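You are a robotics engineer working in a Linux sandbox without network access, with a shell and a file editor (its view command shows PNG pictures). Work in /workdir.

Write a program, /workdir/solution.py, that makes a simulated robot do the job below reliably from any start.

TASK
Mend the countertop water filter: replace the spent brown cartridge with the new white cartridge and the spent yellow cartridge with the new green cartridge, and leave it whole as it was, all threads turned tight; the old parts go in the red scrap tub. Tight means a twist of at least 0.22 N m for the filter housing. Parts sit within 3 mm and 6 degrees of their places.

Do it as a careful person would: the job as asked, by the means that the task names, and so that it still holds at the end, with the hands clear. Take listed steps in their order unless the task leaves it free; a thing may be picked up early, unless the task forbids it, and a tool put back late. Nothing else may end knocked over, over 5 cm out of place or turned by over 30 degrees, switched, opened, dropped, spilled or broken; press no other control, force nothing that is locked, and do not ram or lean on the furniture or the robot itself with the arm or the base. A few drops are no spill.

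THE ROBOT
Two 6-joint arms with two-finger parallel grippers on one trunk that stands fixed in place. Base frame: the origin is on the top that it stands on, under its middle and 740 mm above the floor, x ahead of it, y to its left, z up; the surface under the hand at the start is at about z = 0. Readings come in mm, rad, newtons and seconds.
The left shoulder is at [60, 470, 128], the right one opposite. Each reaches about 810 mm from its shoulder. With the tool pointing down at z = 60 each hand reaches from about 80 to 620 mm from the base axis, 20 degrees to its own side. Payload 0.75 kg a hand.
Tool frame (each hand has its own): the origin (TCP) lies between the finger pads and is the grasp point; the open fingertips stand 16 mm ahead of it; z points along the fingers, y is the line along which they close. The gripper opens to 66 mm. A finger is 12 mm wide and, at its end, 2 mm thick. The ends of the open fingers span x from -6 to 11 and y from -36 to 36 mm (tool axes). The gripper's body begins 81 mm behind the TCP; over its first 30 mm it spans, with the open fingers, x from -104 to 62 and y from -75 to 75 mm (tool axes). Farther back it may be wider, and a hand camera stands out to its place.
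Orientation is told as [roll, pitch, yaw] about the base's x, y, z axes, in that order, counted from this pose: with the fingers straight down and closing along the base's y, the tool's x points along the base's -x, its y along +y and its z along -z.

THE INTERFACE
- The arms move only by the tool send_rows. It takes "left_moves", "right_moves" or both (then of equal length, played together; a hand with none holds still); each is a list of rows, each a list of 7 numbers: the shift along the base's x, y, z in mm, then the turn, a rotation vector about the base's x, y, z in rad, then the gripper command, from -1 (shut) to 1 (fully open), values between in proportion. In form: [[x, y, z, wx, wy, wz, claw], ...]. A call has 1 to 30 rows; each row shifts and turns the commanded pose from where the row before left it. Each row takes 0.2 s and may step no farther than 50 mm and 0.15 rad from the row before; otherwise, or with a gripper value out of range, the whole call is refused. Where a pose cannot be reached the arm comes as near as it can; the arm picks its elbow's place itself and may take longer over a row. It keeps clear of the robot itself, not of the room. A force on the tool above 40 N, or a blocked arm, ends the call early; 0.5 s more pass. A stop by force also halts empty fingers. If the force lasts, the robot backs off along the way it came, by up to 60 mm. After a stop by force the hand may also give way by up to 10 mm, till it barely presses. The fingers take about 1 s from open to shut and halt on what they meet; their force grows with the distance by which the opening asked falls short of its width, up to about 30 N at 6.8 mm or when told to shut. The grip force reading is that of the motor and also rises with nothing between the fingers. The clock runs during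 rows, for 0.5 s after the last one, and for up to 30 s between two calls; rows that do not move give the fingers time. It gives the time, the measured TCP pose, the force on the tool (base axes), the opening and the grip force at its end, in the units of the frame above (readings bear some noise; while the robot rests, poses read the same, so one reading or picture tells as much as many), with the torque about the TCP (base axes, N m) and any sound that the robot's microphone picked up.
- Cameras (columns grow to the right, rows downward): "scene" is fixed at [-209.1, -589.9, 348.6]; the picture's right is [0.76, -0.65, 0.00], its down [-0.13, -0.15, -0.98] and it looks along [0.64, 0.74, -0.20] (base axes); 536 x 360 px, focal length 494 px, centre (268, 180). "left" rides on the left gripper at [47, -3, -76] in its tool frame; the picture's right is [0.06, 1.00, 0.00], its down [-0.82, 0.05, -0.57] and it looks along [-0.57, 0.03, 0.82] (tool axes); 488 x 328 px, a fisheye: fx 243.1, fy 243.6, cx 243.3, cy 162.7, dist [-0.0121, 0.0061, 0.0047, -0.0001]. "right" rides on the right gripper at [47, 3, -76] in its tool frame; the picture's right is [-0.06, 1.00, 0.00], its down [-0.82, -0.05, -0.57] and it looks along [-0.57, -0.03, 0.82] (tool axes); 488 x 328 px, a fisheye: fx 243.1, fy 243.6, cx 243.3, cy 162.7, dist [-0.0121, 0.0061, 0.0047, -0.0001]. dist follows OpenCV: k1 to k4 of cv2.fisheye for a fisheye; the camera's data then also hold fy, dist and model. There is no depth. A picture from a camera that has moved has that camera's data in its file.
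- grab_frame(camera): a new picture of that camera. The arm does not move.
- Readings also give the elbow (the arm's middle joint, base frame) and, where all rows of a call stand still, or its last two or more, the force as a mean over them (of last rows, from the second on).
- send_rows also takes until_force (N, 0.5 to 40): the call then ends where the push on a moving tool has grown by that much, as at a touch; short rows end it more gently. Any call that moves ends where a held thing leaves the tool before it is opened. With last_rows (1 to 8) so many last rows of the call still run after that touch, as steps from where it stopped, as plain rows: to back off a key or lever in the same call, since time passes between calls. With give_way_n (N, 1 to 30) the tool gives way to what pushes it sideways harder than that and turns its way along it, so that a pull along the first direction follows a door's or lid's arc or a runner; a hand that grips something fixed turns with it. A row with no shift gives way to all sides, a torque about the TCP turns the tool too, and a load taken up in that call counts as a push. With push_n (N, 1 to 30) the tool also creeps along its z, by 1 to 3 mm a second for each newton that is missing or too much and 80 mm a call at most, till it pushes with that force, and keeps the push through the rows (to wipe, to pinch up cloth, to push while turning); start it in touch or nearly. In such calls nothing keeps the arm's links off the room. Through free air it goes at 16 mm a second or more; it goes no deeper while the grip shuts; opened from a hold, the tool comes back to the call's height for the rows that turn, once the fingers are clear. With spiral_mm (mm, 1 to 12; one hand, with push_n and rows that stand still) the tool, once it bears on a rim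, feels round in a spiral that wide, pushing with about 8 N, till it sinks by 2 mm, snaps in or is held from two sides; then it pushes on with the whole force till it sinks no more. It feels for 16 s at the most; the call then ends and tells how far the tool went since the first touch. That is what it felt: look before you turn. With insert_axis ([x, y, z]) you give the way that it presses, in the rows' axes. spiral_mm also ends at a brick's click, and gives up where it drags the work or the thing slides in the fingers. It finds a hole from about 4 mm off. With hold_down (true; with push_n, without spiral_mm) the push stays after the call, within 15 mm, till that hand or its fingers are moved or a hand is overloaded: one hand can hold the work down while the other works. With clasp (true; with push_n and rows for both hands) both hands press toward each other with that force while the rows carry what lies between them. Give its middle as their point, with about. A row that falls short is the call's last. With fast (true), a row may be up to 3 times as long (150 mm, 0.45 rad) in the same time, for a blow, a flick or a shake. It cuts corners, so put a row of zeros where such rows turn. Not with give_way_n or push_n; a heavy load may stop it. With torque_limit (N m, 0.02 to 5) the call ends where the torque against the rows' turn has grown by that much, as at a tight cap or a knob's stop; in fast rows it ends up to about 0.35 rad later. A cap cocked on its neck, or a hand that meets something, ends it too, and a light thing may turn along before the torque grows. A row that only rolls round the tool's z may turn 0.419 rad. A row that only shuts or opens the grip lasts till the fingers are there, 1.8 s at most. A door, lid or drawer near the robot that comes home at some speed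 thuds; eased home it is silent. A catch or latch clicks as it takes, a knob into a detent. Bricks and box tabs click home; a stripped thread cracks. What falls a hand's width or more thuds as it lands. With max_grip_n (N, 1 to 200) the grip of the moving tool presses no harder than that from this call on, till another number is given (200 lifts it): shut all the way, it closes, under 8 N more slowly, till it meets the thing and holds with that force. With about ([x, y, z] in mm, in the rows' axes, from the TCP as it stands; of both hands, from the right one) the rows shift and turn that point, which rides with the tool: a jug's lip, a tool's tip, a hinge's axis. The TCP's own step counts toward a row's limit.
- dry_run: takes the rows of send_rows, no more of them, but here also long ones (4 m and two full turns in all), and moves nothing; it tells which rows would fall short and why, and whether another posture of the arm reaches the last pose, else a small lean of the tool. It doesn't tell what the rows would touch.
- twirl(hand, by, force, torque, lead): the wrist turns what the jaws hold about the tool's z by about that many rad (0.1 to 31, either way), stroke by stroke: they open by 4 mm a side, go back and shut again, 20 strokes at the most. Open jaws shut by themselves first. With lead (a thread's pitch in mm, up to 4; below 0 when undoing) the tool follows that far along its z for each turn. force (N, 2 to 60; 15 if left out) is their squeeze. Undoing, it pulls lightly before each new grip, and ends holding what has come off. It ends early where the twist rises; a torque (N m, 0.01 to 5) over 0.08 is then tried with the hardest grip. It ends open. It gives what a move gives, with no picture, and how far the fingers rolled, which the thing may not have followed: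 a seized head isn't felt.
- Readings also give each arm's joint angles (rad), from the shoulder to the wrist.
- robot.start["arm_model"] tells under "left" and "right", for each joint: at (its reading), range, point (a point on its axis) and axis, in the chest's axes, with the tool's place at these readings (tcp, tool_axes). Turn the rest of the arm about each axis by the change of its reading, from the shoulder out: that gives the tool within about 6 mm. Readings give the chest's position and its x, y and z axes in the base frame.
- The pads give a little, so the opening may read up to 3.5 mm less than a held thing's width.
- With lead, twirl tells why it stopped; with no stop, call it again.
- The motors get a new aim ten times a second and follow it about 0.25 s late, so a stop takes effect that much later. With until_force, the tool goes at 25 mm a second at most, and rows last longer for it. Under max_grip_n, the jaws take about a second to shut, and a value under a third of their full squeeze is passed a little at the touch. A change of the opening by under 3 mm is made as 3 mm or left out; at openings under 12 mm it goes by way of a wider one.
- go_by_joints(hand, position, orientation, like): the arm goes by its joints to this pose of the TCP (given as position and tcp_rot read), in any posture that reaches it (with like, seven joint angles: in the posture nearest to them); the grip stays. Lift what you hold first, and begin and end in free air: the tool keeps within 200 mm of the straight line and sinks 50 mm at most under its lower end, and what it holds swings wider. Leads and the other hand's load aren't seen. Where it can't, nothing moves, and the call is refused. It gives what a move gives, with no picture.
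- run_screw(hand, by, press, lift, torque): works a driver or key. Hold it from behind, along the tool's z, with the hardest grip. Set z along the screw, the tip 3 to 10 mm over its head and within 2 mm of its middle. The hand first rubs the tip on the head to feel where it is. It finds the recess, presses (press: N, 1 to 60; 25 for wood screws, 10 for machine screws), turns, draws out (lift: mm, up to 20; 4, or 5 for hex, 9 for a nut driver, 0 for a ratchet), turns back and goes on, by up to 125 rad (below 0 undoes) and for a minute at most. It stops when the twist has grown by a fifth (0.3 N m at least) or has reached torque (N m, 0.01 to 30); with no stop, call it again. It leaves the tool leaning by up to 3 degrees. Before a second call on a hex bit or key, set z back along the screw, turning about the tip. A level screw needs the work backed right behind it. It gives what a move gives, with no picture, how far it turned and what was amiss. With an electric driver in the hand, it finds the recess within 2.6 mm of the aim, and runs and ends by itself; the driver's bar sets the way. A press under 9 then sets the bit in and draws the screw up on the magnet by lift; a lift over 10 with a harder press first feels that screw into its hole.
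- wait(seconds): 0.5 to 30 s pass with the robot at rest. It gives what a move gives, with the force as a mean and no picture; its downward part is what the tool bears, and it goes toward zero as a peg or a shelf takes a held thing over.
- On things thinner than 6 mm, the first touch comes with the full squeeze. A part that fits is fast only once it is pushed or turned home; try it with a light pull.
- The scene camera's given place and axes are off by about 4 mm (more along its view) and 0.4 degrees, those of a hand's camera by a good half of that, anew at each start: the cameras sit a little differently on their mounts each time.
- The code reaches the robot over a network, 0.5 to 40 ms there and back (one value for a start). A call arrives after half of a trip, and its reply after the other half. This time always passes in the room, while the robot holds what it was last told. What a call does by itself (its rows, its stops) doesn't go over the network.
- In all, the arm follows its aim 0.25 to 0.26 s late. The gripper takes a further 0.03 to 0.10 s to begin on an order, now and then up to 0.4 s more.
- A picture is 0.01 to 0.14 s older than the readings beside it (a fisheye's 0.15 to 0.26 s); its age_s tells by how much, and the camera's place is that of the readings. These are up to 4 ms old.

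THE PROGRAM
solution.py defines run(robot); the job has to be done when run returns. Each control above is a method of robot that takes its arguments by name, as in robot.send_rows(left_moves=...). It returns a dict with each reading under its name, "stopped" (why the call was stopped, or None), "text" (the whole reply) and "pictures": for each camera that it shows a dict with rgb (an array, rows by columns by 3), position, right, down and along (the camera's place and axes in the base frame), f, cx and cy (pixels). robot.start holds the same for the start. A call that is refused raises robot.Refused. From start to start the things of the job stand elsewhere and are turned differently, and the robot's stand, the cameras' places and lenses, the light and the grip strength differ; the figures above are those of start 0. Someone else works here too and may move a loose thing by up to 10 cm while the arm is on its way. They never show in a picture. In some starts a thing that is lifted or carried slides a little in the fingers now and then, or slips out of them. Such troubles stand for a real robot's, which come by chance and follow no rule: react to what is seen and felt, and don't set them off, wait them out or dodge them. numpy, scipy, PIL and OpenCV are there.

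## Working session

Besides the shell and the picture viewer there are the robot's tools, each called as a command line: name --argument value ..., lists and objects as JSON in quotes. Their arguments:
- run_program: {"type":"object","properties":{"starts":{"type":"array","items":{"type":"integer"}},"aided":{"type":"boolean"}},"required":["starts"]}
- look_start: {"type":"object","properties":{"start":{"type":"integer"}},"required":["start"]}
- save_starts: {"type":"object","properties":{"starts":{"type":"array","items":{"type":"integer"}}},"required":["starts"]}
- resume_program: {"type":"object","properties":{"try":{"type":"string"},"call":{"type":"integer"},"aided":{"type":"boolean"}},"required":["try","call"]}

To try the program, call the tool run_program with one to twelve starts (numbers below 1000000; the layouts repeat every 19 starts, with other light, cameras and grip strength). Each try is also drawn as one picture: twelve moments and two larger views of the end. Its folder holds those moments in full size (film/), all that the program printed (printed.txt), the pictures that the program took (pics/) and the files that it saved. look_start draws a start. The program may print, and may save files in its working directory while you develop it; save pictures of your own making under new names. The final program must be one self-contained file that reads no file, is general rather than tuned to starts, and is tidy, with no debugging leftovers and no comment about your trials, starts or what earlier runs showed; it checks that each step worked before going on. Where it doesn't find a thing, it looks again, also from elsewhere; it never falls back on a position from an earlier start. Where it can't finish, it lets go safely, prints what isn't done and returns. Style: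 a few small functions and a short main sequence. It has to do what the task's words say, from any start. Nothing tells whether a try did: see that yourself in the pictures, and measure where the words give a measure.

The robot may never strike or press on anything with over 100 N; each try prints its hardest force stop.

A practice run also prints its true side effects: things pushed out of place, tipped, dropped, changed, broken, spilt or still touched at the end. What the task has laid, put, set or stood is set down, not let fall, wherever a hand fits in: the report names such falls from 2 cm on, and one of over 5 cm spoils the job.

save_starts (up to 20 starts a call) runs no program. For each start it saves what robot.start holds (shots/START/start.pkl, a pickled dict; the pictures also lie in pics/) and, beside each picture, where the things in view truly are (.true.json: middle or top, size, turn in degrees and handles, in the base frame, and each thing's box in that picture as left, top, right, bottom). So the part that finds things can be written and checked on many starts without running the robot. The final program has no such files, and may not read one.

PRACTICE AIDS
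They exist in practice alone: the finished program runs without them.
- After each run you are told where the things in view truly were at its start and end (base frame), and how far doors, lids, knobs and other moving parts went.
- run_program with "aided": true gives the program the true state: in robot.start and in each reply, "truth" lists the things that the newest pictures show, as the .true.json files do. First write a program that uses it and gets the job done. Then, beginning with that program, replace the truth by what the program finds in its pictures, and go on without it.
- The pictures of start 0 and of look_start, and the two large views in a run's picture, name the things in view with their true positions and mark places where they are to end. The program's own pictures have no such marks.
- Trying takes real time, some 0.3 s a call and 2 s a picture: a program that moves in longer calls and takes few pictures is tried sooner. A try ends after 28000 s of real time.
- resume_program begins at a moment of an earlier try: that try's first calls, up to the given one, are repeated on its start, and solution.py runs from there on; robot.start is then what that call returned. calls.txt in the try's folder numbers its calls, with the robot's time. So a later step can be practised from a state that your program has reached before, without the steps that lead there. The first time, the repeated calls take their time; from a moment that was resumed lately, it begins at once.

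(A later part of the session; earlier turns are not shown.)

```bash
cd /workdir && cat src/3_vision.py
```

```text
# ---------------------------------------------------------------- pictures

class View:
    """A hand camera's picture with the posture it was taken from."""

    def __init__(self, arm, picture):
        self.arm, self.lens, self.angles = arm, picture, arm.angles
        self.rgb = np.asarray(picture["rgb"], np.float32)
        self.maps = {}
        self.aim()
        rows, columns = np.indices(self.rgb.shape[:2])
        self.clear = (np.hypot(columns - picture["cx"], rows - picture["cy"]) < 1.05 * picture["f"]).astype(np.uint8)
        cv2.rectangle(self.clear, (0, 0), (columns.max(), rows.max()), 0, 5)
        finger = np.array([(12, -1, 18), (12, 6, 18), (-7, -1, 18), (20, 44, -35), (22, 60, -74),
                           (-40, 60, -74), (-25, 0, -70)]) + [0, arm.gap / 2, 0]
        outline = np.vstack([np.linspace(a, b, 5) for a, b in itertools.combinations(finger, 2)])
        R, p = arm.pose()
        for side in (-1, 1):
            hull = cv2.convexHull(self.project(outline * [1, side, 1] @ R.T + p).astype(np.int32))
            cv2.fillConvexPoly(self.clear, hull, 0)

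    def hide(self, thing):
        outline = self.project(contour(thing, thing.foot[None], thing.axis[None], self.eye, 8)[0][0])
        outline = (outline[:, None] + lattice([-4, 4], [-4, 4])).reshape(-1, 2)
        cv2.fillConvexPoly(self.clear, cv2.convexHull(outline.astype(np.int32)), 0)

    def aim(self):
        self.R, self.eye = self.arm.camera(self.angles, self.arm.calibration)

    def project(self, points, camera=None):
        R, eye = camera or (self.R, self.eye)
        ray = (points - eye) @ R
        off = np.hypot(ray[..., 0], ray[..., 1]) + 1e-9
        angle = np.minimum(np.arctan2(off, ray[..., 2]), 1.7)
        scale = angle * np.polyval([*self.lens["dist"][::-1], 1], angle ** 2) / off
        return ray[..., :2] * scale[..., None] * [self.lens["f"], self.lens["fy"]] + [self.lens["cx"], self.lens["cy"]]

    def sees(self, pixels):
        return sample(self.clear, pixels) > 0

    def map(self, name, blur=0.0):
        """How much each pixel looks like a colour (0 to 1), or the picture's edge tensor."""
        if (name, blur) not in self.maps:
            if blur:
                image = cv2.GaussianBlur(self.map(name), (0, 0), blur)
            else:
                image = edge_tensor(self.rgb) if name == "edges" else likeness(self.rgb, self.clear, name)
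            self.maps[name, blur] = image
        return self.maps[name, blur]


def sample(image, pixels):
    flat = pixels.reshape(-1, 2).astype(np.float32)
    padded = np.pad(flat, ((0, 1024 - len(flat) % 1024), (0, 0))).reshape(-1, 1024, 2)
    values = cv2.remap(image, padded, None, cv2.INTER_LINEAR)
    return values.reshape(-1, *image.shape[2:])[:len(flat)].reshape(pixels.shape[:-1] + image.shape[2:])


def likeness(rgb, clear, colour):
    logs = np.log(rgb + 12)
    grey = (clear > 0) & (np.ptp(logs, axis=2) < 0.3) & (rgb[..., 1] > 45)
    table = np.median(logs[grey], axis=0) if grey.sum() > 500 else np.full(3, 4.9, np.float32)
    r, g, b = np.moveaxis(logs - table, -1, 0)
    if colour == "glow":
        return np.min([r, g, b], axis=0)
    if colour == "blue":
        return ramp(np.minimum(b - r, 2.5 * (b - g)), 0.12, 0.5)
    if colour == "red":
        return ramp(r - np.maximum(g, b), 0.45, 0.8) * ramp(g - b, 0.45, 0.3)
    if colour == "green":
        return ramp(g - np.maximum(r, b), 0.1, 0.35)
    if colour == "yellow":
        return ramp(g - b, 0.25, 0.55) * ramp(abs(r - g - 0.1), 0.32, 0.2)
    if colour == "brown":
        return ramp(r - g, 0.14, 0.3) * ramp(g - b, 0.1, 0.25) * ramp(g, 0.1, -0.1)
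    glare = ramp(rgb.min(2), 238, 252) * ramp(g - cv2.blur(g * clear, (91, 91)), 0.02, 0.08)
    return np.maximum(ramp(6 * (r - b) + 1.2 * g, -0.3, 1.3) * ramp(np.ptp([r, g, b], axis=0), 0.42, 0.3), 0.55 * glare)


def edge_tensor(rgb):
    logs = cv2.GaussianBlur(np.log(rgb + 25), (0, 0), 0.8)
    across, down = (cv2.Sobel(logs, cv2.CV_32F, *order, scale=0.125) for order in ((1, 0), (0, 1)))
    return np.dstack([(across * across).mean(2), (across * down).mean(2), (down * down).mean(2)])


def table_map(views, colour, height, cells):
    """Over each cell of the table, at a height: 1 if the views show a colour, -1 if not, 0 if it is unseen."""
    points = np.c_[cells, np.full(len(cells), height)]
    total, count = 0.0, 0.01
    for view in views:
        pixels = view.project(points)
        seen = view.sees(pixels) * (view.eye[2] / norm(points - view.eye)) ** 2
        total, count = total + seen * (2 * sample(view.map(colour), pixels) - 1), count + seen
    return total / count


def find_slab(views, colour, height, size, step=4.0):
    """Flat pose (x, y, yaw) of the rectangle of a colour and size, and how well it fits (up to 1)."""
    xs, ys = np.arange(-150, 700, step), np.arange(-550, 550, step)
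    shown = table_map(views, colour, height, lattice(xs, ys)).reshape(len(xs), len(ys)).astype(np.float32)
    shown = np.maximum(shown, 0.3 * shown)
    span = np.arange(-int(norm(size) / 2 / step) - 6, int(norm(size) / 2 / step) + 7) * step
    best = (-1.0, None)
    for yaw in np.arange(-np.pi / 2, np.pi / 2, np.pi / 60):
        beyond = (abs(lattice(span, span) @ rot(UP * yaw)[:2, :2]) - np.divide(size, 2)).max(1)
        kernel = np.where(beyond < 20, ramp(beyond, step / 2, -step / 2) * 2 - 1, 0) / (beyond < 20).sum()
        _, score, _, (j, i) = cv2.minMaxLoc(cv2.filter2D(shown, -1, kernel.reshape(len(span), -1)))
        best = max(best, (score, [xs[i], ys[j], yaw]), key=lambda found: found[0])
    return np.array(best[1]), best[0]


# ---------------------------------------------------------------- seeing the filter

OUTLINE, LABEL, TOP = range(3)


def filter_edges(eye, tops):
    """Edge points of the filter seen from a place in its frame: points, tangents, inward ways, kinds."""
    edges = []
    lengthwise = np.linspace(BASE_ENDS[0] + 12, BASE_ENDS[1] - 12, 60)
    crosswise = np.linspace(12 - BASE_HALF_WIDTH, BASE_HALF_WIDTH - 12, 20)
    for out, offset in zip(level(np.arange(4) * np.pi / 2),
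                           (BASE_HALF_WIDTH, BASE_ENDS[1], BASE_HALF_WIDTH, -BASE_ENDS[0])):
        along, long = abs(out[[1, 0, 2]]), abs(out[0]) > 0.5
        middle = out * (offset - BASE_FILLET) + UP * (BASE_FILLET if eye @ out > offset else BASE_TOP - BASE_FILLET)
        sight = (eye - middle) * (1 - along)
        graze = unit(np.cross(along, sight))
        graze = graze * np.sign(graze @ out) + unit(sight) * BASE_FILLET / norm(sight)
        edges.append((middle + BASE_FILLET * graze + np.outer(lengthwise if long else crosswise, along),
                      along, -graze, OUTLINE))
        reach, half = LABEL_HALF if long else LABEL_HALF[::-1]
        for y in SOCKETS.values():
            spread = np.outer(np.linspace(2.5 - half, half - 2.5, 10 if long else 5), along)
            edges.append(([LABEL_X, y, BASE_TOP + 0.3] + out * reach + spread, along, out, LABEL))
    for y in tops:   # the far half of a cartridge's top, where the housing's lid shows it
        out = level(np.arctan2(y - eye[1], -eye[0]) + np.linspace(-1.8, 1.8, 29))
        points = [0, y, BASE_TOP + CARTRIDGE[1] - 1.7] + 16.3 * out
        shown = norm((points + (eye - points) * 22 / (eye[2] - points[0, 2]))[:, :2] - [0, y]) < 22
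        edges.append((points[shown], np.cross(UP, out)[shown], -out[shown], TOP))
    points, along, inward = (np.vstack([np.broadcast_to(e[k], e[0].shape) for e in edges]) for k in range(3))
    return points, along, inward, np.concatenate([np.full(len(e[0]), e[3]) for e in edges])


def behind(points, eye, thing, margin=3.5):
    """Which points a thing hides."""
    sights = points + np.linspace(0, 1, 40)[:, None, None] * (eye - points)
    return (thing.distance(sights) < margin).any(0)


def match_edges(world, view, reach):
    """Look for the filter's edges within some pixels: model points, pixels found, normals, number sought."""
    pose = world.filter
    model, along, inward, kinds = filter_edges(relative(pose, view.eye), world.sealed())
    pixels, ahead, within = (view.project(placed(pose, model + way / 2)) for way in (0, along, inward))
    normals = unit(ahead - pixels)[:, ::-1] * [1, -1]
    normals *= np.sign(((within - pixels) * normals).sum(1))[:, None]
    sought = view.sees(pixels) & ((kinds == OUTLINE) | (reach < 9))
    for thing in world.screens():
        sought[sought] &= ~behind(placed(pose, model[sought]), view.eye, thing) | (kinds[sought] == TOP)
    model, inward, pixels, normals, kinds = (a[sought] for a in (model, inward, pixels, normals, kinds))
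    offsets = np.arange(-reach - 4, reach + 4.1, 0.5)
    lines = pixels[:, None] + offsets[:, None] * normals[:, None]
    blue = view.map("blue") if reach < 9 else cv2.morphologyEx(view.map("blue"), cv2.MORPH_CLOSE, np.ones((19, 19)))
    inside, colours = sample(blue, lines), sample(view.rgb, lines)
    on_top = kinds == TOP
    if on_top.any():
        spots = (model + 16.3 * inward)[on_top, None] + lattice([-8, 0, 8], [-8, 0, 8], [1.7])
        own = np.median(sample(view.rgb, view.project(placed(pose, spots))), axis=1)[:, None]
        inside[on_top] = ramp(norm(np.log((colours[on_top] + 15) / (own + 15))), 0.48, 0.08)
    steps = (inside[:, 13:-3] + inside[:, 11:-5] - inside[:, 5:-11] - inside[:, 3:-13]) / 2
    index = (steps * (1 - 0.3 * abs(offsets[8:-8]) / reach)).argmax(1) + 8
    for _ in range(2):   # to a fraction of a pixel, by how the two sides' colours mix
        window = np.take_along_axis(colours, (index[:, None] + np.arange(-4, 5))[..., None], 1)
        change = window[:, -2:].mean(1, keepdims=True) - window[:, :2].mean(1, keepdims=True)
        mix = ((window - window[:, :2].mean(1, keepdims=True)) * change).sum(2) / ((change ** 2).sum(2) + 1e-6)
        found = offsets[index] + 4.5 * (0.5 - np.clip(mix, 0, 1).mean(1))
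        index = np.clip(np.round(2 * (found - offsets[0])).astype(int), 4, len(offsets) - 5)
    good = (steps.max(1) > 0.36) & view.sees(pixels + (found - 3)[:, None] * normals)
    return model[good], (pixels + found[:, None] * normals)[good], normals[good], len(model)


CALIBRATION_SPREAD = np.r_[np.radians([1.2, 0.8, 0.8, 2.5, 2.5, 3.0, 0.3, 0.3, 0.3]), 2.5, 2.5, 2.5]


def adjust(world, views, matches, arms, soft):
    """Fit the filter's pose and the given arms' calibration to matched edges; gives the misses in pixels."""
    first = world.filter.copy()
    spread = np.r_[(50.0, 50.0, 0.3) if len(views) > 1 else (8.0, 8.0, 0.006), np.tile(CALIBRATION_SPREAD, len(arms))]

    def misses(x):
        state, parts = dict(zip(arms, (x * spread)[3:].reshape(-1, 12))), []
        for view, (model, pixels, normals, _) in zip(views, matches):
            camera = view.arm.camera(view.angles, state[view.arm]) if arms else None
            parts.append(((view.project(placed(first + (x * spread)[:3], model), camera) - pixels) * normals).sum(1))
        return np.concatenate(parts)

    def cost(x):
        miss = misses(x) / soft
        return np.r_[0.3 * np.sign(miss) * np.sqrt(np.log1p(miss ** 2)), x]

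    x = np.concatenate([np.zeros(3)] + [arm.calibration for arm in arms]) / spread
    x = least_squares(cost, x, max_nfev=8, x_scale="jac").x
    world.set_filter(first + (x * spread)[:3])
    for arm, values in zip(arms, (x * spread)[3:].reshape(-1, 12)):
        arm.calibration = values
    for view in views:
        view.aim()
    return misses(x)


def align_filter(world, views, reaches, arms=()):
    """Refine the filter's pose and the given arms' calibration. True if most of its edges fit."""
    for reach in reaches:
        matches = [match_edges(world, view, reach) for view in views]
        fitting = (abs(adjust(world, views, matches, arms, max(0.6, reach / 4))) < 1.8).sum()
    return fitting >= max(25 if len(views) > 1 else 0, 0.65 * sum(match[3] for match in matches))


def find_filter(world, views, arms=()):
    """Find the filter anywhere in the views; with arms, calibrate them on it."""
    middle = np.mean(BASE_ENDS)
    slab, _ = find_slab(views, "blue", BASE_TOP, (2 * BASE_HALF_WIDTH, np.ptp(BASE_ENDS)))
    world.set_filter(np.r_[placed(slab, [0, -middle, 0])[:2], slab[2]])
    align_filter(world, views, (24, 16, 10), arms)
    turned = np.r_[placed(world.filter, [0, 2 * middle, 0])[:2], world.filter[2] + np.pi]
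    label = [LABEL_X, SOCKETS["yellow"], 0] + lattice([-5, 0, 5], [-12, 0, 12], [0])
    world.set_filter(max(world.filter, turned, key=lambda pose: (
        table_map(views, "green", BASE_TOP, placed(pose, label)[:, :2]).clip(0).mean() + 0.1 * np.cos(pose[2]))))
    return align_filter(world, views, (8, 5, 3), arms)


def calibrate(world, views):
    """Calibrate each arm on the filter by itself, then bring the two to agree."""
    matches = []
    for arm in world.arms:
        own = [view for view in views if view.arm is arm]
        find_filter(world, own, [arm])
        matches += [match_edges(world, view, 3) for view in own]
    adjust(world, views, matches, world.arms, 30.0)
    return align_filter(world, views, (8, 5, 3), world.arms)


# ---------------------------------------------------------------- seeing cartridges and housings

class Thing:
    """A cylinder with the middle of its foot at `foot` and its axis toward its top."""

    def __init__(self, name, size, foot=None, axis=UP, colour=None):
        self.name, (self.radius, self.length), self.colour = name, size, colour
        self.foot, self.axis = foot, axis
        self.seen = SEEN.get(colour, 0.4)
        self.lost = foot is None   # whether it has to be sought before it is taken
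        self.misses = 0            # searches since it was last seen from close by
        self.socket = None         # the socket that it sits in or on
        self.rise = 0.0            # about how far a housing is up its thread
        self.in_hand = None        # foot and axis in the tool's frame while it is held

    @property
    def lying(self):
        return self.axis[2] < 0.7

    @property
    def grip_angle(self):
        return np.arctan2(self.in_hand[1][0], -self.in_hand[1][2])

    def posed(self, foot, axis):
        """A stand-in for the thing at another pose."""
        return Thing(self.name, (self.radius, self.length), foot, axis, self.colour)

    def turn_over(self):
        self.foot, self.axis = self.at(1), -self.axis

    def at(self, part):
        return self.foot + self.axis * self.length * part

    def distance(self, points):
        along = (points - self.foot) @ self.axis
        radial = norm(points - self.foot - along[..., None] * self.axis) - self.radius
        return box_distance(np.stack([radial, abs(along - self.length / 2) - self.length / 2], -1))


def box_distance(beyond):
    return norm(np.maximum(beyond, 0)) + np.minimum(beyond.max(-1), 0)


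def radial_ways(feet, axes, eye, angles):
    """For many poses, the ways out from the axis at some angles from the side that faces the eye."""
    near = unit(np.cross(axes, np.cross(eye - feet, axes)))[:, None]
    return np.cos(angles)[..., None] * near + np.sin(angles)[..., None] * np.cross(axes[:, None], near)


def contour(thing, feet, axes, eye, count):
    """Points on the outline of a thing at many poses, and its tangents, in six runs of `count` points."""
    height = ((eye - feet) * axes).sum(-1, keepdims=True)
    graze = np.arccos(np.minimum(thing.radius / (norm(np.cross(eye - feet, axes))[:, None] + 1e-9), 1))
    spread = np.linspace(-1, 1, 2 * count)
    rims = [np.where(faces, np.pi + (np.pi - graze) * spread, graze * spread)
            for faces in (height < 0, height > thing.length)]
    out = radial_ways(feet, axes, eye, np.hstack([*rims, graze * np.ones(count), -graze * np.ones(count)]))
    sides = np.linspace(8, thing.length - 8, count)
    heights = np.r_[np.full(2 * count, 1.2), np.full(2 * count, thing.length - 1.5), sides, sides]
    heights = np.where((graze > 0) | (np.arange(6 * count) < 4 * count), heights, 8)   # end on, it shows no sides
    along = np.where((np.arange(6 * count) < 4 * count)[:, None], np.cross(axes[:, None], out), axes[:, None])
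    return feet[:, None] + heights[..., None] * axes[:, None] + (thing.radius - 0.2) * out, along


def squash(values, half):
    return values / (abs(values) + half)


def collar_evidence(view, feet, axes, blur):
    """How much a white ring stands out where a housing's mouth would be (-1 to 1)."""
    out = radial_ways(feet, axes, view.eye, np.linspace(-1.1, 1.1, 9))
    pixels = [view.project(feet[:, None] + radius * out + height * axes[:, None]) for radius, height in COLLAR]
    outer, ring, inner = (sample(view.map("glow", 0.5 * blur), one) for one in pixels)
    return ((squash(ring - inner, 0.15) + 0.6 * squash(ring - outer, 0.15)) / 1.6 * view.sees(pixels[1])).mean(1)


def foreign_share(view, thing, feet, axes):
    """How much of a cartridge's lower side would have a colour that it can't have."""
    out = radial_ways(feet, axes, view.eye, np.linspace(-0.9, 0.9, 5))
    pixels = view.project(np.hstack([(feet + axes * height)[:, None] + thing.radius * out for height in (9, 16, 24, 33)]))
    if thing.colour == "white":
        foreign = np.maximum(sample(view.map("blue"), pixels), ramp(sample(view.map("glow"), pixels), -1.1, -1.5))
    else:
        foreign = ramp(sample(view.map(thing.colour), pixels), 0.3, 0)
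    return 0.7 * (foreign * view.sees(pixels)).mean(1)


def edge_strength(view, points, along, blur):
    """The pixels of points on a curve, its tangents there, and how plain an edge runs along it."""
    pixels = view.project(points)
    tangents = unit(view.project(points + along) - pixels)
    tensor, tx, ty = sample(view.map("edges", blur), pixels), tangents[..., 0], tangents[..., 1]
    lengthwise = tensor[..., 0] * tx * tx + 2 * tensor[..., 1] * tx * ty + tensor[..., 2] * ty * ty
    crosswise = tensor[..., 0] + tensor[..., 2] - lengthwise
    return pixels, tangents, np.maximum(np.sqrt(abs(crosswise)) - 1.5 * np.sqrt(abs(lengthwise)), 0)


def evidence(view, thing, feet, axes, blur, count):
    """How well a view shows a thing at each of many poses (up to 1), and how much of its outline is in sight."""
    pixels, tangents, strength = edge_strength(view, *contour(thing, feet, axes, view.eye, count), blur)
    score = squash(strength, 0.015)
    if thing.colour:
        outward = tangents[..., ::-1] * [1, -1]
        middle = view.project(feet + axes * thing.length / 2)[:, None]
        outward *= np.sign(((pixels - middle) * outward).sum(-1, keepdims=True)) * (1 + 1.5 * blur)
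        inner, outer = (sample(view.map(thing.colour, blur), pixels + way) for way in (-outward, outward))
        if thing.in_hand is None:
            score = 0.5 * score * (0.3 + 0.7 * ramp(inner, 0, 0.5)) + 0.5 * squash(inner - outer, 0.15)
        else:   # the hand's shade changes its colour
            score = 0.7 * score + 0.3 * squash(np.maximum(inner - outer, 0), 0.15)
            score -= foreign_share(view, thing, feet, axes)[:, None]
    else:
        score = 0.7 * score + 0.4 * collar_evidence(view, feet, axes, blur)[:, None]
    seen, runs = view.sees(pixels), norm(np.diff(pixels.reshape(len(feet), 6, count, 2), axis=2)).sum(2)
    weights = seen * np.repeat(ramp(runs, 0, 12), count, 1)
    return (score * weights).sum(1) / np.maximum(weights.sum(1), 1.2 * count), seen.mean(1)


def rate(views, thing, feet, axes, blur=0.5, count=10):
    """The views' evidence for each pose, weighted by how well they can see it."""
    total, weights = 0.0, 0.02
    for view in views:
        score, seen = evidence(view, thing, feet, axes, blur, count)
        weight = seen ** 2 * (300 / norm(feet - view.eye)) ** 2
        total, weights = total + weight * score, weights + weight
    return total / weights


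def climb(views, thing, shape, start, spread, stiffness=0.0):
    """Narrow a cloud of pose parameters, which shape() turns into feet and axes, down to: score, foot, axis."""
    random, best, scatter = np.random.default_rng(0), np.array(start, float), np.diag(np.square(spread))
    for blur in (2.5, 2.0, 1.5, 1.0, 0.7, 0.5, 0.5):
        trials = random.multivariate_normal(best, scatter, 20 * len(best) ** 2)
        scores = rate(views, thing, *shape(trials), blur) - stiffness * (((trials - start) / spread) ** 2).sum(1)
        elite = trials[np.argsort(-scores)[:len(trials) // 8]]
        best, scatter = elite.mean(0), 1.5 * np.cov(elite.T) + np.diag(np.square(spread)) / 900
    feet, axes = shape(best[None])
    return rate(views, thing, feet, axes)[0], feet[0], axes[0]


def peaks(places, scores, count, apart=25.0):
    """Indices of the best scores at places that lie apart."""
    scores, found = scores.copy(), []
    while len(found) < count and scores.max(initial=0) > 0:
        found.append(scores.argmax())
        scores[norm(places - places[found[-1]]) < apart] = 0
    return found


def find_thing(world, views, thing, middle, radius, lying):
    """Best pose of a thing that stands or lies near a place: score, foot, axis."""
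    def shape(x):
        axes = level(x[:, 2]) if lying else np.tile(UP, (len(x), 1))
        ground = np.c_[x[:, :2], world.floor(x[:, :2])]
        return ground + lying * (UP * thing.radius - axes * thing.length / 2), axes

    step = 7.0 if lying or radius > 40 else 3.0
    span = np.arange(-(radius // step), radius // step + 1) * step
    trials = lattice(span, span) + middle[:2]
    room = world.vacant(np.c_[trials, world.floor(trials) + thing.radius], thing)
    trials = trials[(room > thing.radius - 10) & (trials[:, 0] > TABLE_EDGE)]
    if lying:
        headings = np.arange(0, np.pi if thing.colour else 2 * np.pi, np.pi / 14)
        trials = np.c_[np.repeat(trials, len(headings), 0), np.tile(headings, len(trials))]
    found = [(0.0, thing.foot, thing.axis)]
    if len(trials):
        scores = np.concatenate([rate(views, thing, *shape(part), 2.5, 4)
                                 for part in np.array_split(trials, len(trials) // 5000 + 1)])
        found += [climb(views, thing, shape, trials[index], (3.0, 3.0, 0.1)[:2 + lying])
                  for index in peaks(trials[:, :2], scores, 5)]
    return max(found, key=lambda one: one[0])


def upside_down(views, thing):
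    """Whether the views show that a cartridge's ends are mixed up: only its foot has a bore."""
    rings = np.array([2, 11.5])[:, None, None] * level(np.arange(8) * np.pi / 4) @ frame(thing.axis).T
    total = 0.0
    for view, (part, sign) in itertools.product(views, ((1, 1), (0, -1))):
        facing, pixels = sign * unit(view.eye - thing.at(part)) @ thing.axis, view.project(thing.at(part) + rings)
        if facing > 0.45 and view.sees(pixels).all():
            middle, rim = np.log(sample(view.rgb, pixels).mean((1, 2)) + 12)
            total += sign * facing * (rim - middle - 0.2)
    return total > 0


def rate_in_socket(world, views, thing, key):
    """How well the views show a thing standing in a socket."""
    play = 1.0 if thing.colour else THREAD_RISE / 2
    foot = world.seat(key, thing) + UP * (play - 1)
    return climb(views, thing, lambda x: (foot + x, np.tile(UP, (len(x), 1))), np.zeros(3), (1.5, 1.5, play), 0.01)[0] - 0.07 * (not thing.colour)


def lid_slide(view, thing, shape, depth):
    """How far a held housing, whose top should lie at a depth in the grip, has slid: its lid's far rim shows it."""
    trials = lattice(np.arange(-5, 5.1, 0.5), [-1, 0, 1], np.arange(-14, 27, 0.5) - depth, [0])
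    feet, axes = shape(trials)
    out = radial_ways(feet, axes, view.eye, np.pi + np.linspace(-1.3, 1.3, 25))
    rims = (feet + axes * (thing.length - 3))[:, None] + (thing.radius - 0.4) * out
    pixels, _, strength = edge_strength(view, rims, np.cross(axes[:, None], out), 0.5)
    scores = (squash(strength, 0.008) * view.sees(pixels)).mean(1)
    return trials[np.argmax(scores - 0.003 * trials[:, 0] ** 2 - np.interp(trials[:, 2], [-20, 0, 8], [0.11, 0, 0.02])), 2]


def measure_hold(view, thing):
    """Refine how a held thing sits between the fingers; it may have slid or pivoted."""
    R, p = view.arm.pose()
    foot, axis = thing.in_hand[0] * [1, 0, 1], thing.in_hand[1]
    pivot = foot - axis * (foot @ axis)

    def shape(x):
        axes = rot(np.outer(x[:, 3], [0, 1, 0])) @ axis
        feet = pivot + np.outer(x[:, 0], np.cross([0, 1, 0], axis)) + np.outer(x[:, 1], [0, 1, 0])
        return (feet + axes * (foot @ axis + x[:, 2:3])) @ R.T + p, axes @ R.T

    if thing.colour or axis[2] > -0.9:
        slides, play = (0, -11, -22), 6.0
    else:
        slides, play = (lid_slide(view, thing, shape, foot @ axis + thing.length),), 1.5
    starts = [(slides[0], turn) for turn in (-0.2, -0.1, 0.1, 0.2)] + [(slide, 0) for slide in slides]
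    near = climb([view], thing, shape, [0, 0, slides[0], 0], (1.0, 0.8, min(play, 2.0), 0.012), 0.008)
    far = max((climb([view], thing, shape, [0, 0, *start], (2.0, 0.8, play, 0.05), 0.008) for start in starts),
              key=lambda one: one[0])
    score, thing.foot, thing.axis = far if far[0] > near[0] + 0.06 else near
    thing.in_hand = (thing.foot - p) @ R, thing.axis @ R
    return score
```

```bash
cd /workdir && cat src/4_world.py src/5_moves.py src/6_looks.py
```

```text
# ---------------------------------------------------------------- what stands where

class World:
    """The arms and all that is known about the things on the table."""

    def __init__(self, robot):
        self.arms = [Arm(robot, side) for side in ("left", "right")]
        self.mishaps = Trouble, robot.Refused
        self.filter = self.tub = self.back = None
        self.daring = 0   # steps by which the margins are cut to get at a thing in a tight place
        self.housings = {key: Thing(f"housing of the {key} cartridge", HOUSING) for key in SOCKETS}
        self.cartridges = {key: Thing(f"{key} cartridge", CARTRIDGE, colour=key)
                           for key in (*SOCKETS, *NEW)}
        for key in SOCKETS:
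            for thing in (self.housings[key], self.cartridges[key]):
                thing.socket, thing.lost = key, False
        self.mast = Thing("mast", (20, 520), UP * 100, unit(np.array([-0.38, 0, 1])))
        self.fixtures = [self.mast, Thing("mast foot", (49, 48), np.zeros(3)), Thing("mast joint", (38, 110), np.zeros(3))]
        self.fixtures += [Thing("arm foot", (110, 130), arm.shoulder * [1, 1, 0]) for arm in self.arms]

    def other(self, arm):
        return self.arms[arm is self.arms[0]]

    def nearest(self, place):
        return min(self.arms, key=lambda arm: norm(arm.shoulder[:2] - place[:2]))

    def things(self):
        return [t for t in (*self.housings.values(), *self.cartridges.values()) if t.foot is not None]

    def seat(self, key, thing):
        """Where a thing's foot lies when it is home in a socket."""
        return placed(self.filter, [0, SOCKETS[key], BASE_TOP if thing.colour else SEAL_TOP])

    def set_filter(self, pose):
        self.filter = pose
        for thing in (*self.housings.values(), *self.cartridges.values()):
            if thing.socket and thing.in_hand is None:
                thing.foot, thing.axis = self.seat(thing.socket, thing) + UP * thing.rise, UP

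    def filled(self, key):
        return any(one.socket == key for one in self.cartridges.values())

    def sealed(self):
        """Places along the filter of the cartridges that still stand as they were made."""
        return [y for key, y in SOCKETS.items() if self.cartridges[key].socket and self.housings[key].socket
                and self.housings[key].in_hand is None]

    def screens(self):
        return [t for t in self.things() if t.in_hand is None and not (t.colour and t.socket
                                                                       and self.housings[t.socket].socket)]

    def in_tub(self, places):
        local = relative(self.tub, np.c_[places, np.zeros(len(places))])
        return (abs(local[:, :2]) < TUB_SIZE[:2] / 2).all(1)

    def floor(self, places):
        """The height of what a thing would rest on."""
        local = relative(self.filter, np.c_[places, np.zeros(len(places))])[:, :2] - [0, np.mean(BASE_ENDS)]
        on_base = (abs(local) < [BASE_HALF_WIDTH - 5, np.ptp(BASE_ENDS) / 2 - 5]).all(1)
        return np.maximum(self.in_tub(places) * TUB_FLOOR, on_base * BASE_TOP)

    def has_room(self, thing, margin, *ignored):
        return self.vacant(np.linspace(thing.at(0.15), thing.at(0.85), 7), *ignored).min() > thing.radius + margin

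    def vacant(self, points, *ignored):
        """How far points are from all that stands on the table."""
        others = [t for t in self.things() + self.fixtures if t not in ignored and t.in_hand is None and not t.lost]
        distances = [thing.distance(points) for thing in others]
        local = relative(self.filter, points)
        for middle, half in (([0, np.mean(BASE_ENDS), 19], [55, np.ptp(BASE_ENDS) / 2, 19]), ([0, 144, 19], [7, 10, 7]),
                             ([0, SPOUT_Y, 110], [7, 7, 70]), ([0, SPOUT_Y - 40, 180], [8, 42, 29]),
                             ([140, SPOUT_Y - 5, 13], [45, 150, 14])):   # base, inlet, spout, seal board
            distances.append(box_distance(abs(local - middle) - half))
        if "tub" not in ignored:
            local = relative(self.tub, points)
            wall = abs((abs(local[..., :2]) - TUB_SIZE[:2] / 2 + 2).max(-1)) - 2
            distances.append(box_distance(np.stack([wall, local[..., 2] - TUB_SIZE[2]], -1)))
        leaflet = self.back + 12 * self.daring + 0.4 * points[..., 2] - points[..., 0]   # it leans back
        distances.append(box_distance(np.stack([leaflet, points[..., 2] - 270], -1)))
        return np.min(distances, axis=0)


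# ---------------------------------------------------------------- planning moves

def outline(arm, opening):
    """Points on the hand and on what it holds, in the tool's frame."""
    back, wide, out, side = lattice(np.linspace(0, 1, 8), [0, 1], [0, 1], [-1, 1]).T
    fingers = np.c_[np.where(wide, 11 + 10 * back, -6 - 18 * back), side * (opening / 2 + 1 + 41 * back * out),
                    15 - 96 * back]
    body = lattice(np.linspace(-104, 62, 7), np.linspace(-75, 75, 7), [-81, -111])
    camera = lattice([45, 72], [-22, 0, 22], [-62, -90])
    wrist = (45 * level(np.arange(8) * np.pi / 4) - UP * np.array([150, 200])[:, None, None]).reshape(-1, 3)
    points = [fingers, body, camera, wrist]
    if arm.held:
        foot, axis = arm.held.in_hand
        ring = arm.held.radius * level(np.arange(8) * np.pi / 4) @ frame(axis).T
        points += [foot + ring + axis * along for along in np.linspace(0, arm.held.length, 5)]
    return np.vstack(points)


def clearance(world, arm, postures, *ignored, opening=None):
    """How far the arm and its load stay from everything, for each posture."""
    R, p, _, joints = arm.chain(np.array(postures))
    points = outline(arm, opening or arm.gap) @ R.transpose(0, 2, 1) + p[:, None]
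    forearm = np.linspace(joints[:, 2], joints[:, 4], 12, axis=1)
    rooms = world.vacant(points, *ignored), world.vacant(forearm) - 40, world.mast.distance(forearm) - 65
    return np.hstack(rooms).min(1)


def hand_height(arm, R):
    """How far the lowest point of the hand or its load lies under the TCP."""
    return -(outline(arm, arm.gap) @ R[2]).min()


def frame(axis, side=np.array([0.0, 1.0, 0.0])):
    """Axes with z along an axis and y nearest to a side."""
    across = unit(np.cross(side, axis))
    return np.stack([across, np.cross(axis, across), axis], 1)


def tool_poses(foot, axis, hold, lean=0.0):
    """The tool's poses from above that put a thing, held in a given way, at a pose."""
    upright = axis[2] > 0.9
    own = frame(axis) if upright else frame(axis, unit(np.cross(UP, axis)))
    turns = np.linspace(0, 2 * np.pi, 24 if upright else 2, endpoint=False) + lean
    return [(R, foot - R @ hold[0]) for R in own @ rot(np.outer(turns, UP)) @ frame(hold[1]).T if R[2, 2] < -0.45]


def choose(world, arm, poses, way, *ignored, opening=None, costs=0.0):
    """The index of the roomiest of some tool poses, and its room; way(R) leads from each into free air."""
    rooms, scores = np.full((2, len(poses)), -np.inf)
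    body = outline(arm, OPEN)
    body = body[body[:, 2] < -40]
    for index, (R, p) in enumerate(poses):
        q = arm.solve(R, p)
        near = None if q is None else arm.reach(R, p + way(R), q, 0.12)
        if near is not None and abs(q[5]) < 2.85 and all(WRIST_BEND[0] < one[4] < WRIST_BEND[1] for one in (q, near)):
            low = body @ R[2] + p[2]
            rooms[index] = min(low.min(), *clearance(world, arm, np.linspace(q, near, 4), *ignored, opening=opening))
            facing = -R[:, 0] @ level(world.filter[2])   # from the labels' side the camera sees the most
            snags = sum(norm(p - place) < 70 and norm(unrot(R @ axes.T)) < 0.15 for axes, place in arm.snags)
            scores[index] = min(rooms[index], 12) + 0.1 * min(rooms[index], 50) + 3 * facing - 2 * abs(q[3]) - 8 * snags
    best = np.argmax(scores - costs) if poses else None
    return best, rooms[best] if poses else -np.inf


def path_margin(world, arm, path):
    """By how much a path beats the room that it should have; on the way up and down, its ends' room will do."""
    up, across, down = (clearance(world, arm, np.linspace(a, b, count)) for a, b, count in zip(path, path[1:], (6, 25, 6)))
    return min(up.min() - min(up[0] - 2, 20), across.min() - 20, down.min() - min(down[-1] - 2, 20))


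def travel(world, arm, R, p):
    """Bring the tool to a pose: up, across and down, clear of everything."""
    arm.sync()
    ends, best = [(arm.pose(), arm.q), ((R, p), arm.reach(R, p))], (-np.inf, None)
    if ends[1][1] is None:
        raise arm.snag("can't reach a place", R, p)
    for height, pull in sorted(lattice([45, 85, 130, 175, 225, 280][0 if arm.held else 2:], [0, 50, 110]).tolist(), key=sum):
        vias = []
        for (axes, place), q in ends:
            rise = max(0, height + hand_height(arm, axes) - place[2])
            vias.append(arm.reach(axes, place + UP * rise + unit((arm.shoulder - place) * [1, 1, 0]) * pull, q))
        if all(via is not None for via in vias):
            path = [arm.q, *vias, ends[1][1]]
            best = max(best, (path_margin(world, arm, path), path), key=lambda found: found[0])
            if best[0] >= 0:
                break
    if best[0] < -15:
        raise arm.snag("has no clear way", R, p)
    for straight, q in zip((True, False, True), best[1][1:]):
        if abs(q - arm.q).max() > 0.03:
            arm.line(*arm.pose(q)) if straight else arm.swing(q)


def rest(world, arm):
    """Take an arm out of the way."""
    place = arm.shoulder * [1, 0.9, 0] + [200, 0, 290]
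    if norm(arm.pose()[1] - place) > 40:
        travel(world, arm, DOWN, place)


def free_spots(world, thing, near, *arms):
    """Good places on the table to stand a thing, within reach of some arms, the best first."""
    spots = lattice(np.arange(10, 400, 12.0), np.arange(-420, 421, 12.0), [0.0])
    room = np.min([world.vacant(spots + UP * z, thing) for z in (20, 100)], axis=0) - thing.radius
    score = np.minimum(room, 70) - 0.08 * norm(spots - near)
    for arm in arms:
        out = norm((spots - arm.shoulder)[:, :2])
        score -= 0.5 * np.maximum(out - 520, 0) + np.maximum(260 - out, 0)
    usable = (room > 20) & ~world.in_tub(spots[:, :2])
    return [spots[index] for index in peaks(spots, (score + 1000) * usable, 90, 30.0)]


# ---------------------------------------------------------------- looking

def look(arm):
    """A picture from where the hand is; it also tells how a held thing sits."""
    view = arm.look()
    if arm.held:
        if not arm.holds(arm.held):
            raise Trouble(f"the {arm.held.name} has left the {arm.side} hand")
        measure_hold(view, arm.held)
        view.hide(arm.held)
    return view


def look_round(arm, count):
    """Pictures all round the hand, by turning its last joint."""
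    views = []
    for angle in np.linspace(-1, 1, count) * np.pi * (count - 1) / count * (1 if arm.q[5] < 0 else -1):
        arm.roll(angle)
        views.append(look(arm))
    return views


def lookout(arm):
    return np.array([200, 0.4 * arm.shoulder[1], 330 if arm.held else 300])


def search(world, place, name, find):
    """Look from over a place, then from both lookouts, till find(views, radius) succeeds."""
    if place is not None:
        arm = world.nearest(place)
        rest(world, world.other(arm))
        away = (place - arm.shoulder) * [1, 1, 0]
        over = arm.shoulder * [1, 1, 0] + unit(away) * np.clip(norm(away) - 40, 250, 490) + UP * 250
        travel(world, arm, DOWN, over + UP * (30 if arm.held else 0))
        if find(look_round(arm, 6), 170):
            return
    views = []
    for arm in world.arms:
        rest(world, world.other(arm))
        travel(world, arm, DOWN, lookout(arm))
        views += look_round(arm, 6)
    if not find(views, 450):
        raise Trouble(f"the {name} isn't in sight")


def find_tub(world, views):
    tub, score = find_slab(views, "red", TUB_SIZE[2] - 3, TUB_SIZE[:2])
    if score > 0.3:
        corners = placed(tub, lattice([-0.5, 0.5], [-0.5, 0.5], [0]) * TUB_SIZE)
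        world.tub, world.back = tub, max(world.back or 0, world.filter[0] + 130, corners[:, 0].max() + 10)
    return score > 0.3


def find_loose(world, views, thing, radius):
    """Look for a thing that stands or lies near its last place, or has dropped into a socket. True if it is seen."""
    middle, was = np.array([200.0, 0, 0]) if radius > 400 else thing.at(0.5), world.filter
    if not thing.colour and not (align_filter(world, views, (8, 5, 3)) or find_filter(world, views)):
        world.set_filter(was)
    found = [(*find_thing(world, views, thing, middle, radius, False), None)]
    for key, housing in world.housings.items():
        if thing is housing or thing.colour and housing.socket is None and not world.filled(key):
            score = rate_in_socket(world, views, thing, key)
            found.append((score * (score > thing.seen), world.seat(key, thing), UP, key))
    if max(one[0] for one in found) < thing.seen + 0.2:
        found.append((*find_thing(world, views, thing, middle, radius, True), None))
    score, *state = max(found, key=lambda one: one[0])
    thing.misses += 1
    if score > max(0.3, thing.seen + 0.04 - 0.04 * thing.misses):
        (thing.foot, thing.axis, thing.socket), thing.lost = state, False
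        thing.rise = THREAD_RISE / 2 if thing.socket and not thing.colour else 0.0
        if thing.colour and thing.lying and upside_down(views, thing):
            thing.turn_over()
        world.back = max(world.back, thing.foot[0] + 40)
    elif score > 0.2 and radius > 400:   # worth a closer look
        thing.foot, thing.axis = state[:2]
    return not thing.lost


def overview(world):
    """Look round from both lookouts, further places if need be, till the filter and the tub are found."""
    for offset in ([0, 0, 0], [80, 0, 0], [-60, 0, 40]):
        views = []
        for arm in world.arms:
            arm.calibration[:] = 0
            arm.sync()
            arm.line(arm.pose()[0], arm.pose()[1] * [1, 1, 0] + UP * 290)
            arm.swing(arm.reach(DOWN, lookout(arm) + offset))
        for arm in world.arms:
            views += look_round(arm, 6)
        if calibrate(world, views) and find_tub(world, views):
            return views
    raise Trouble("the filter and the tub aren't both in sight")


def survey(world):
    """Calibrate both arms and find everything on the table."""
    views, close = overview(world), []
    for arm, key in zip(world.arms[::-1], ("yellow", "brown")):
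        rest(world, world.other(arm))
        travel(world, arm, DOWN, placed(world.filter, [-10, SOCKETS[key], 235]))
        close += look_round(arm, 4)
        align_filter(world, views + close, (12, 8, 5, 3), world.arms)
    find_tub(world, views)
    for key in NEW:
        find_loose(world, views, world.cartridges[key], 450)


def locate(world):
    """Seek all things whose places aren't known."""
    for thing in (*world.housings.values(), *world.cartridges.values()):
        if thing.lost:
            search(world, None if thing.foot is None else thing.at(0.5), thing.name,
                   lambda views, radius: find_loose(world, views, thing, radius))


def track(world, arm, thing):
    """Refine a loose thing's pose by a picture from close by."""
    views, lying = [look(arm)], thing.lying
    score, foot, axis = find_thing(world, views, thing, thing.at(0.5), 20, lying)
    if score < thing.seen or score < 0.6 and find_thing(world, views, thing, foot, 120, lying)[0] > score + 0.12:
        thing.lost = True
        raise Trouble(f"the {thing.name} isn't where it was")
    was, thing.foot, thing.axis, thing.misses = thing.axis, foot, axis, 0
    if thing.colour and axis @ was < 0:
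        thing.turn_over()
    if thing.colour in NEW and lying and upside_down(views, thing):
        thing.turn_over()


def track_filter(world, arm):
    """Refine the filter's pose by a picture from close by, which is returned."""
    was, view = world.filter, look(arm)
    if not align_filter(world, [view], (8, 5, 3)):
        world.set_filter(was)
        search(world, placed(was, [0, 0, 0]), "filter", lambda views, _: find_filter(world, views))
        raise Trouble("the filter isn't where it was")
    return view


def check_tub(world, arm):
    cells = placed(world.tub, lattice(np.linspace(-0.4, 0.4, 13), np.linspace(-0.38, 0.38, 9), [0]) * TUB_SIZE)
    views = [look(arm)]
    red, brown, yellow = (table_map(views, colour, 20, cells[:, :2]) for colour in ("red", "brown", "yellow"))
    if (np.max([red, brown, yellow], axis=0) < -0.6).sum() > 3 + 0.25 * (red > 0).sum():
        search(world, placed(world.tub, [0, 0, 0]), "tub", lambda views, _: find_tub(world, views))
        raise Trouble("the tub isn't where it was")
```

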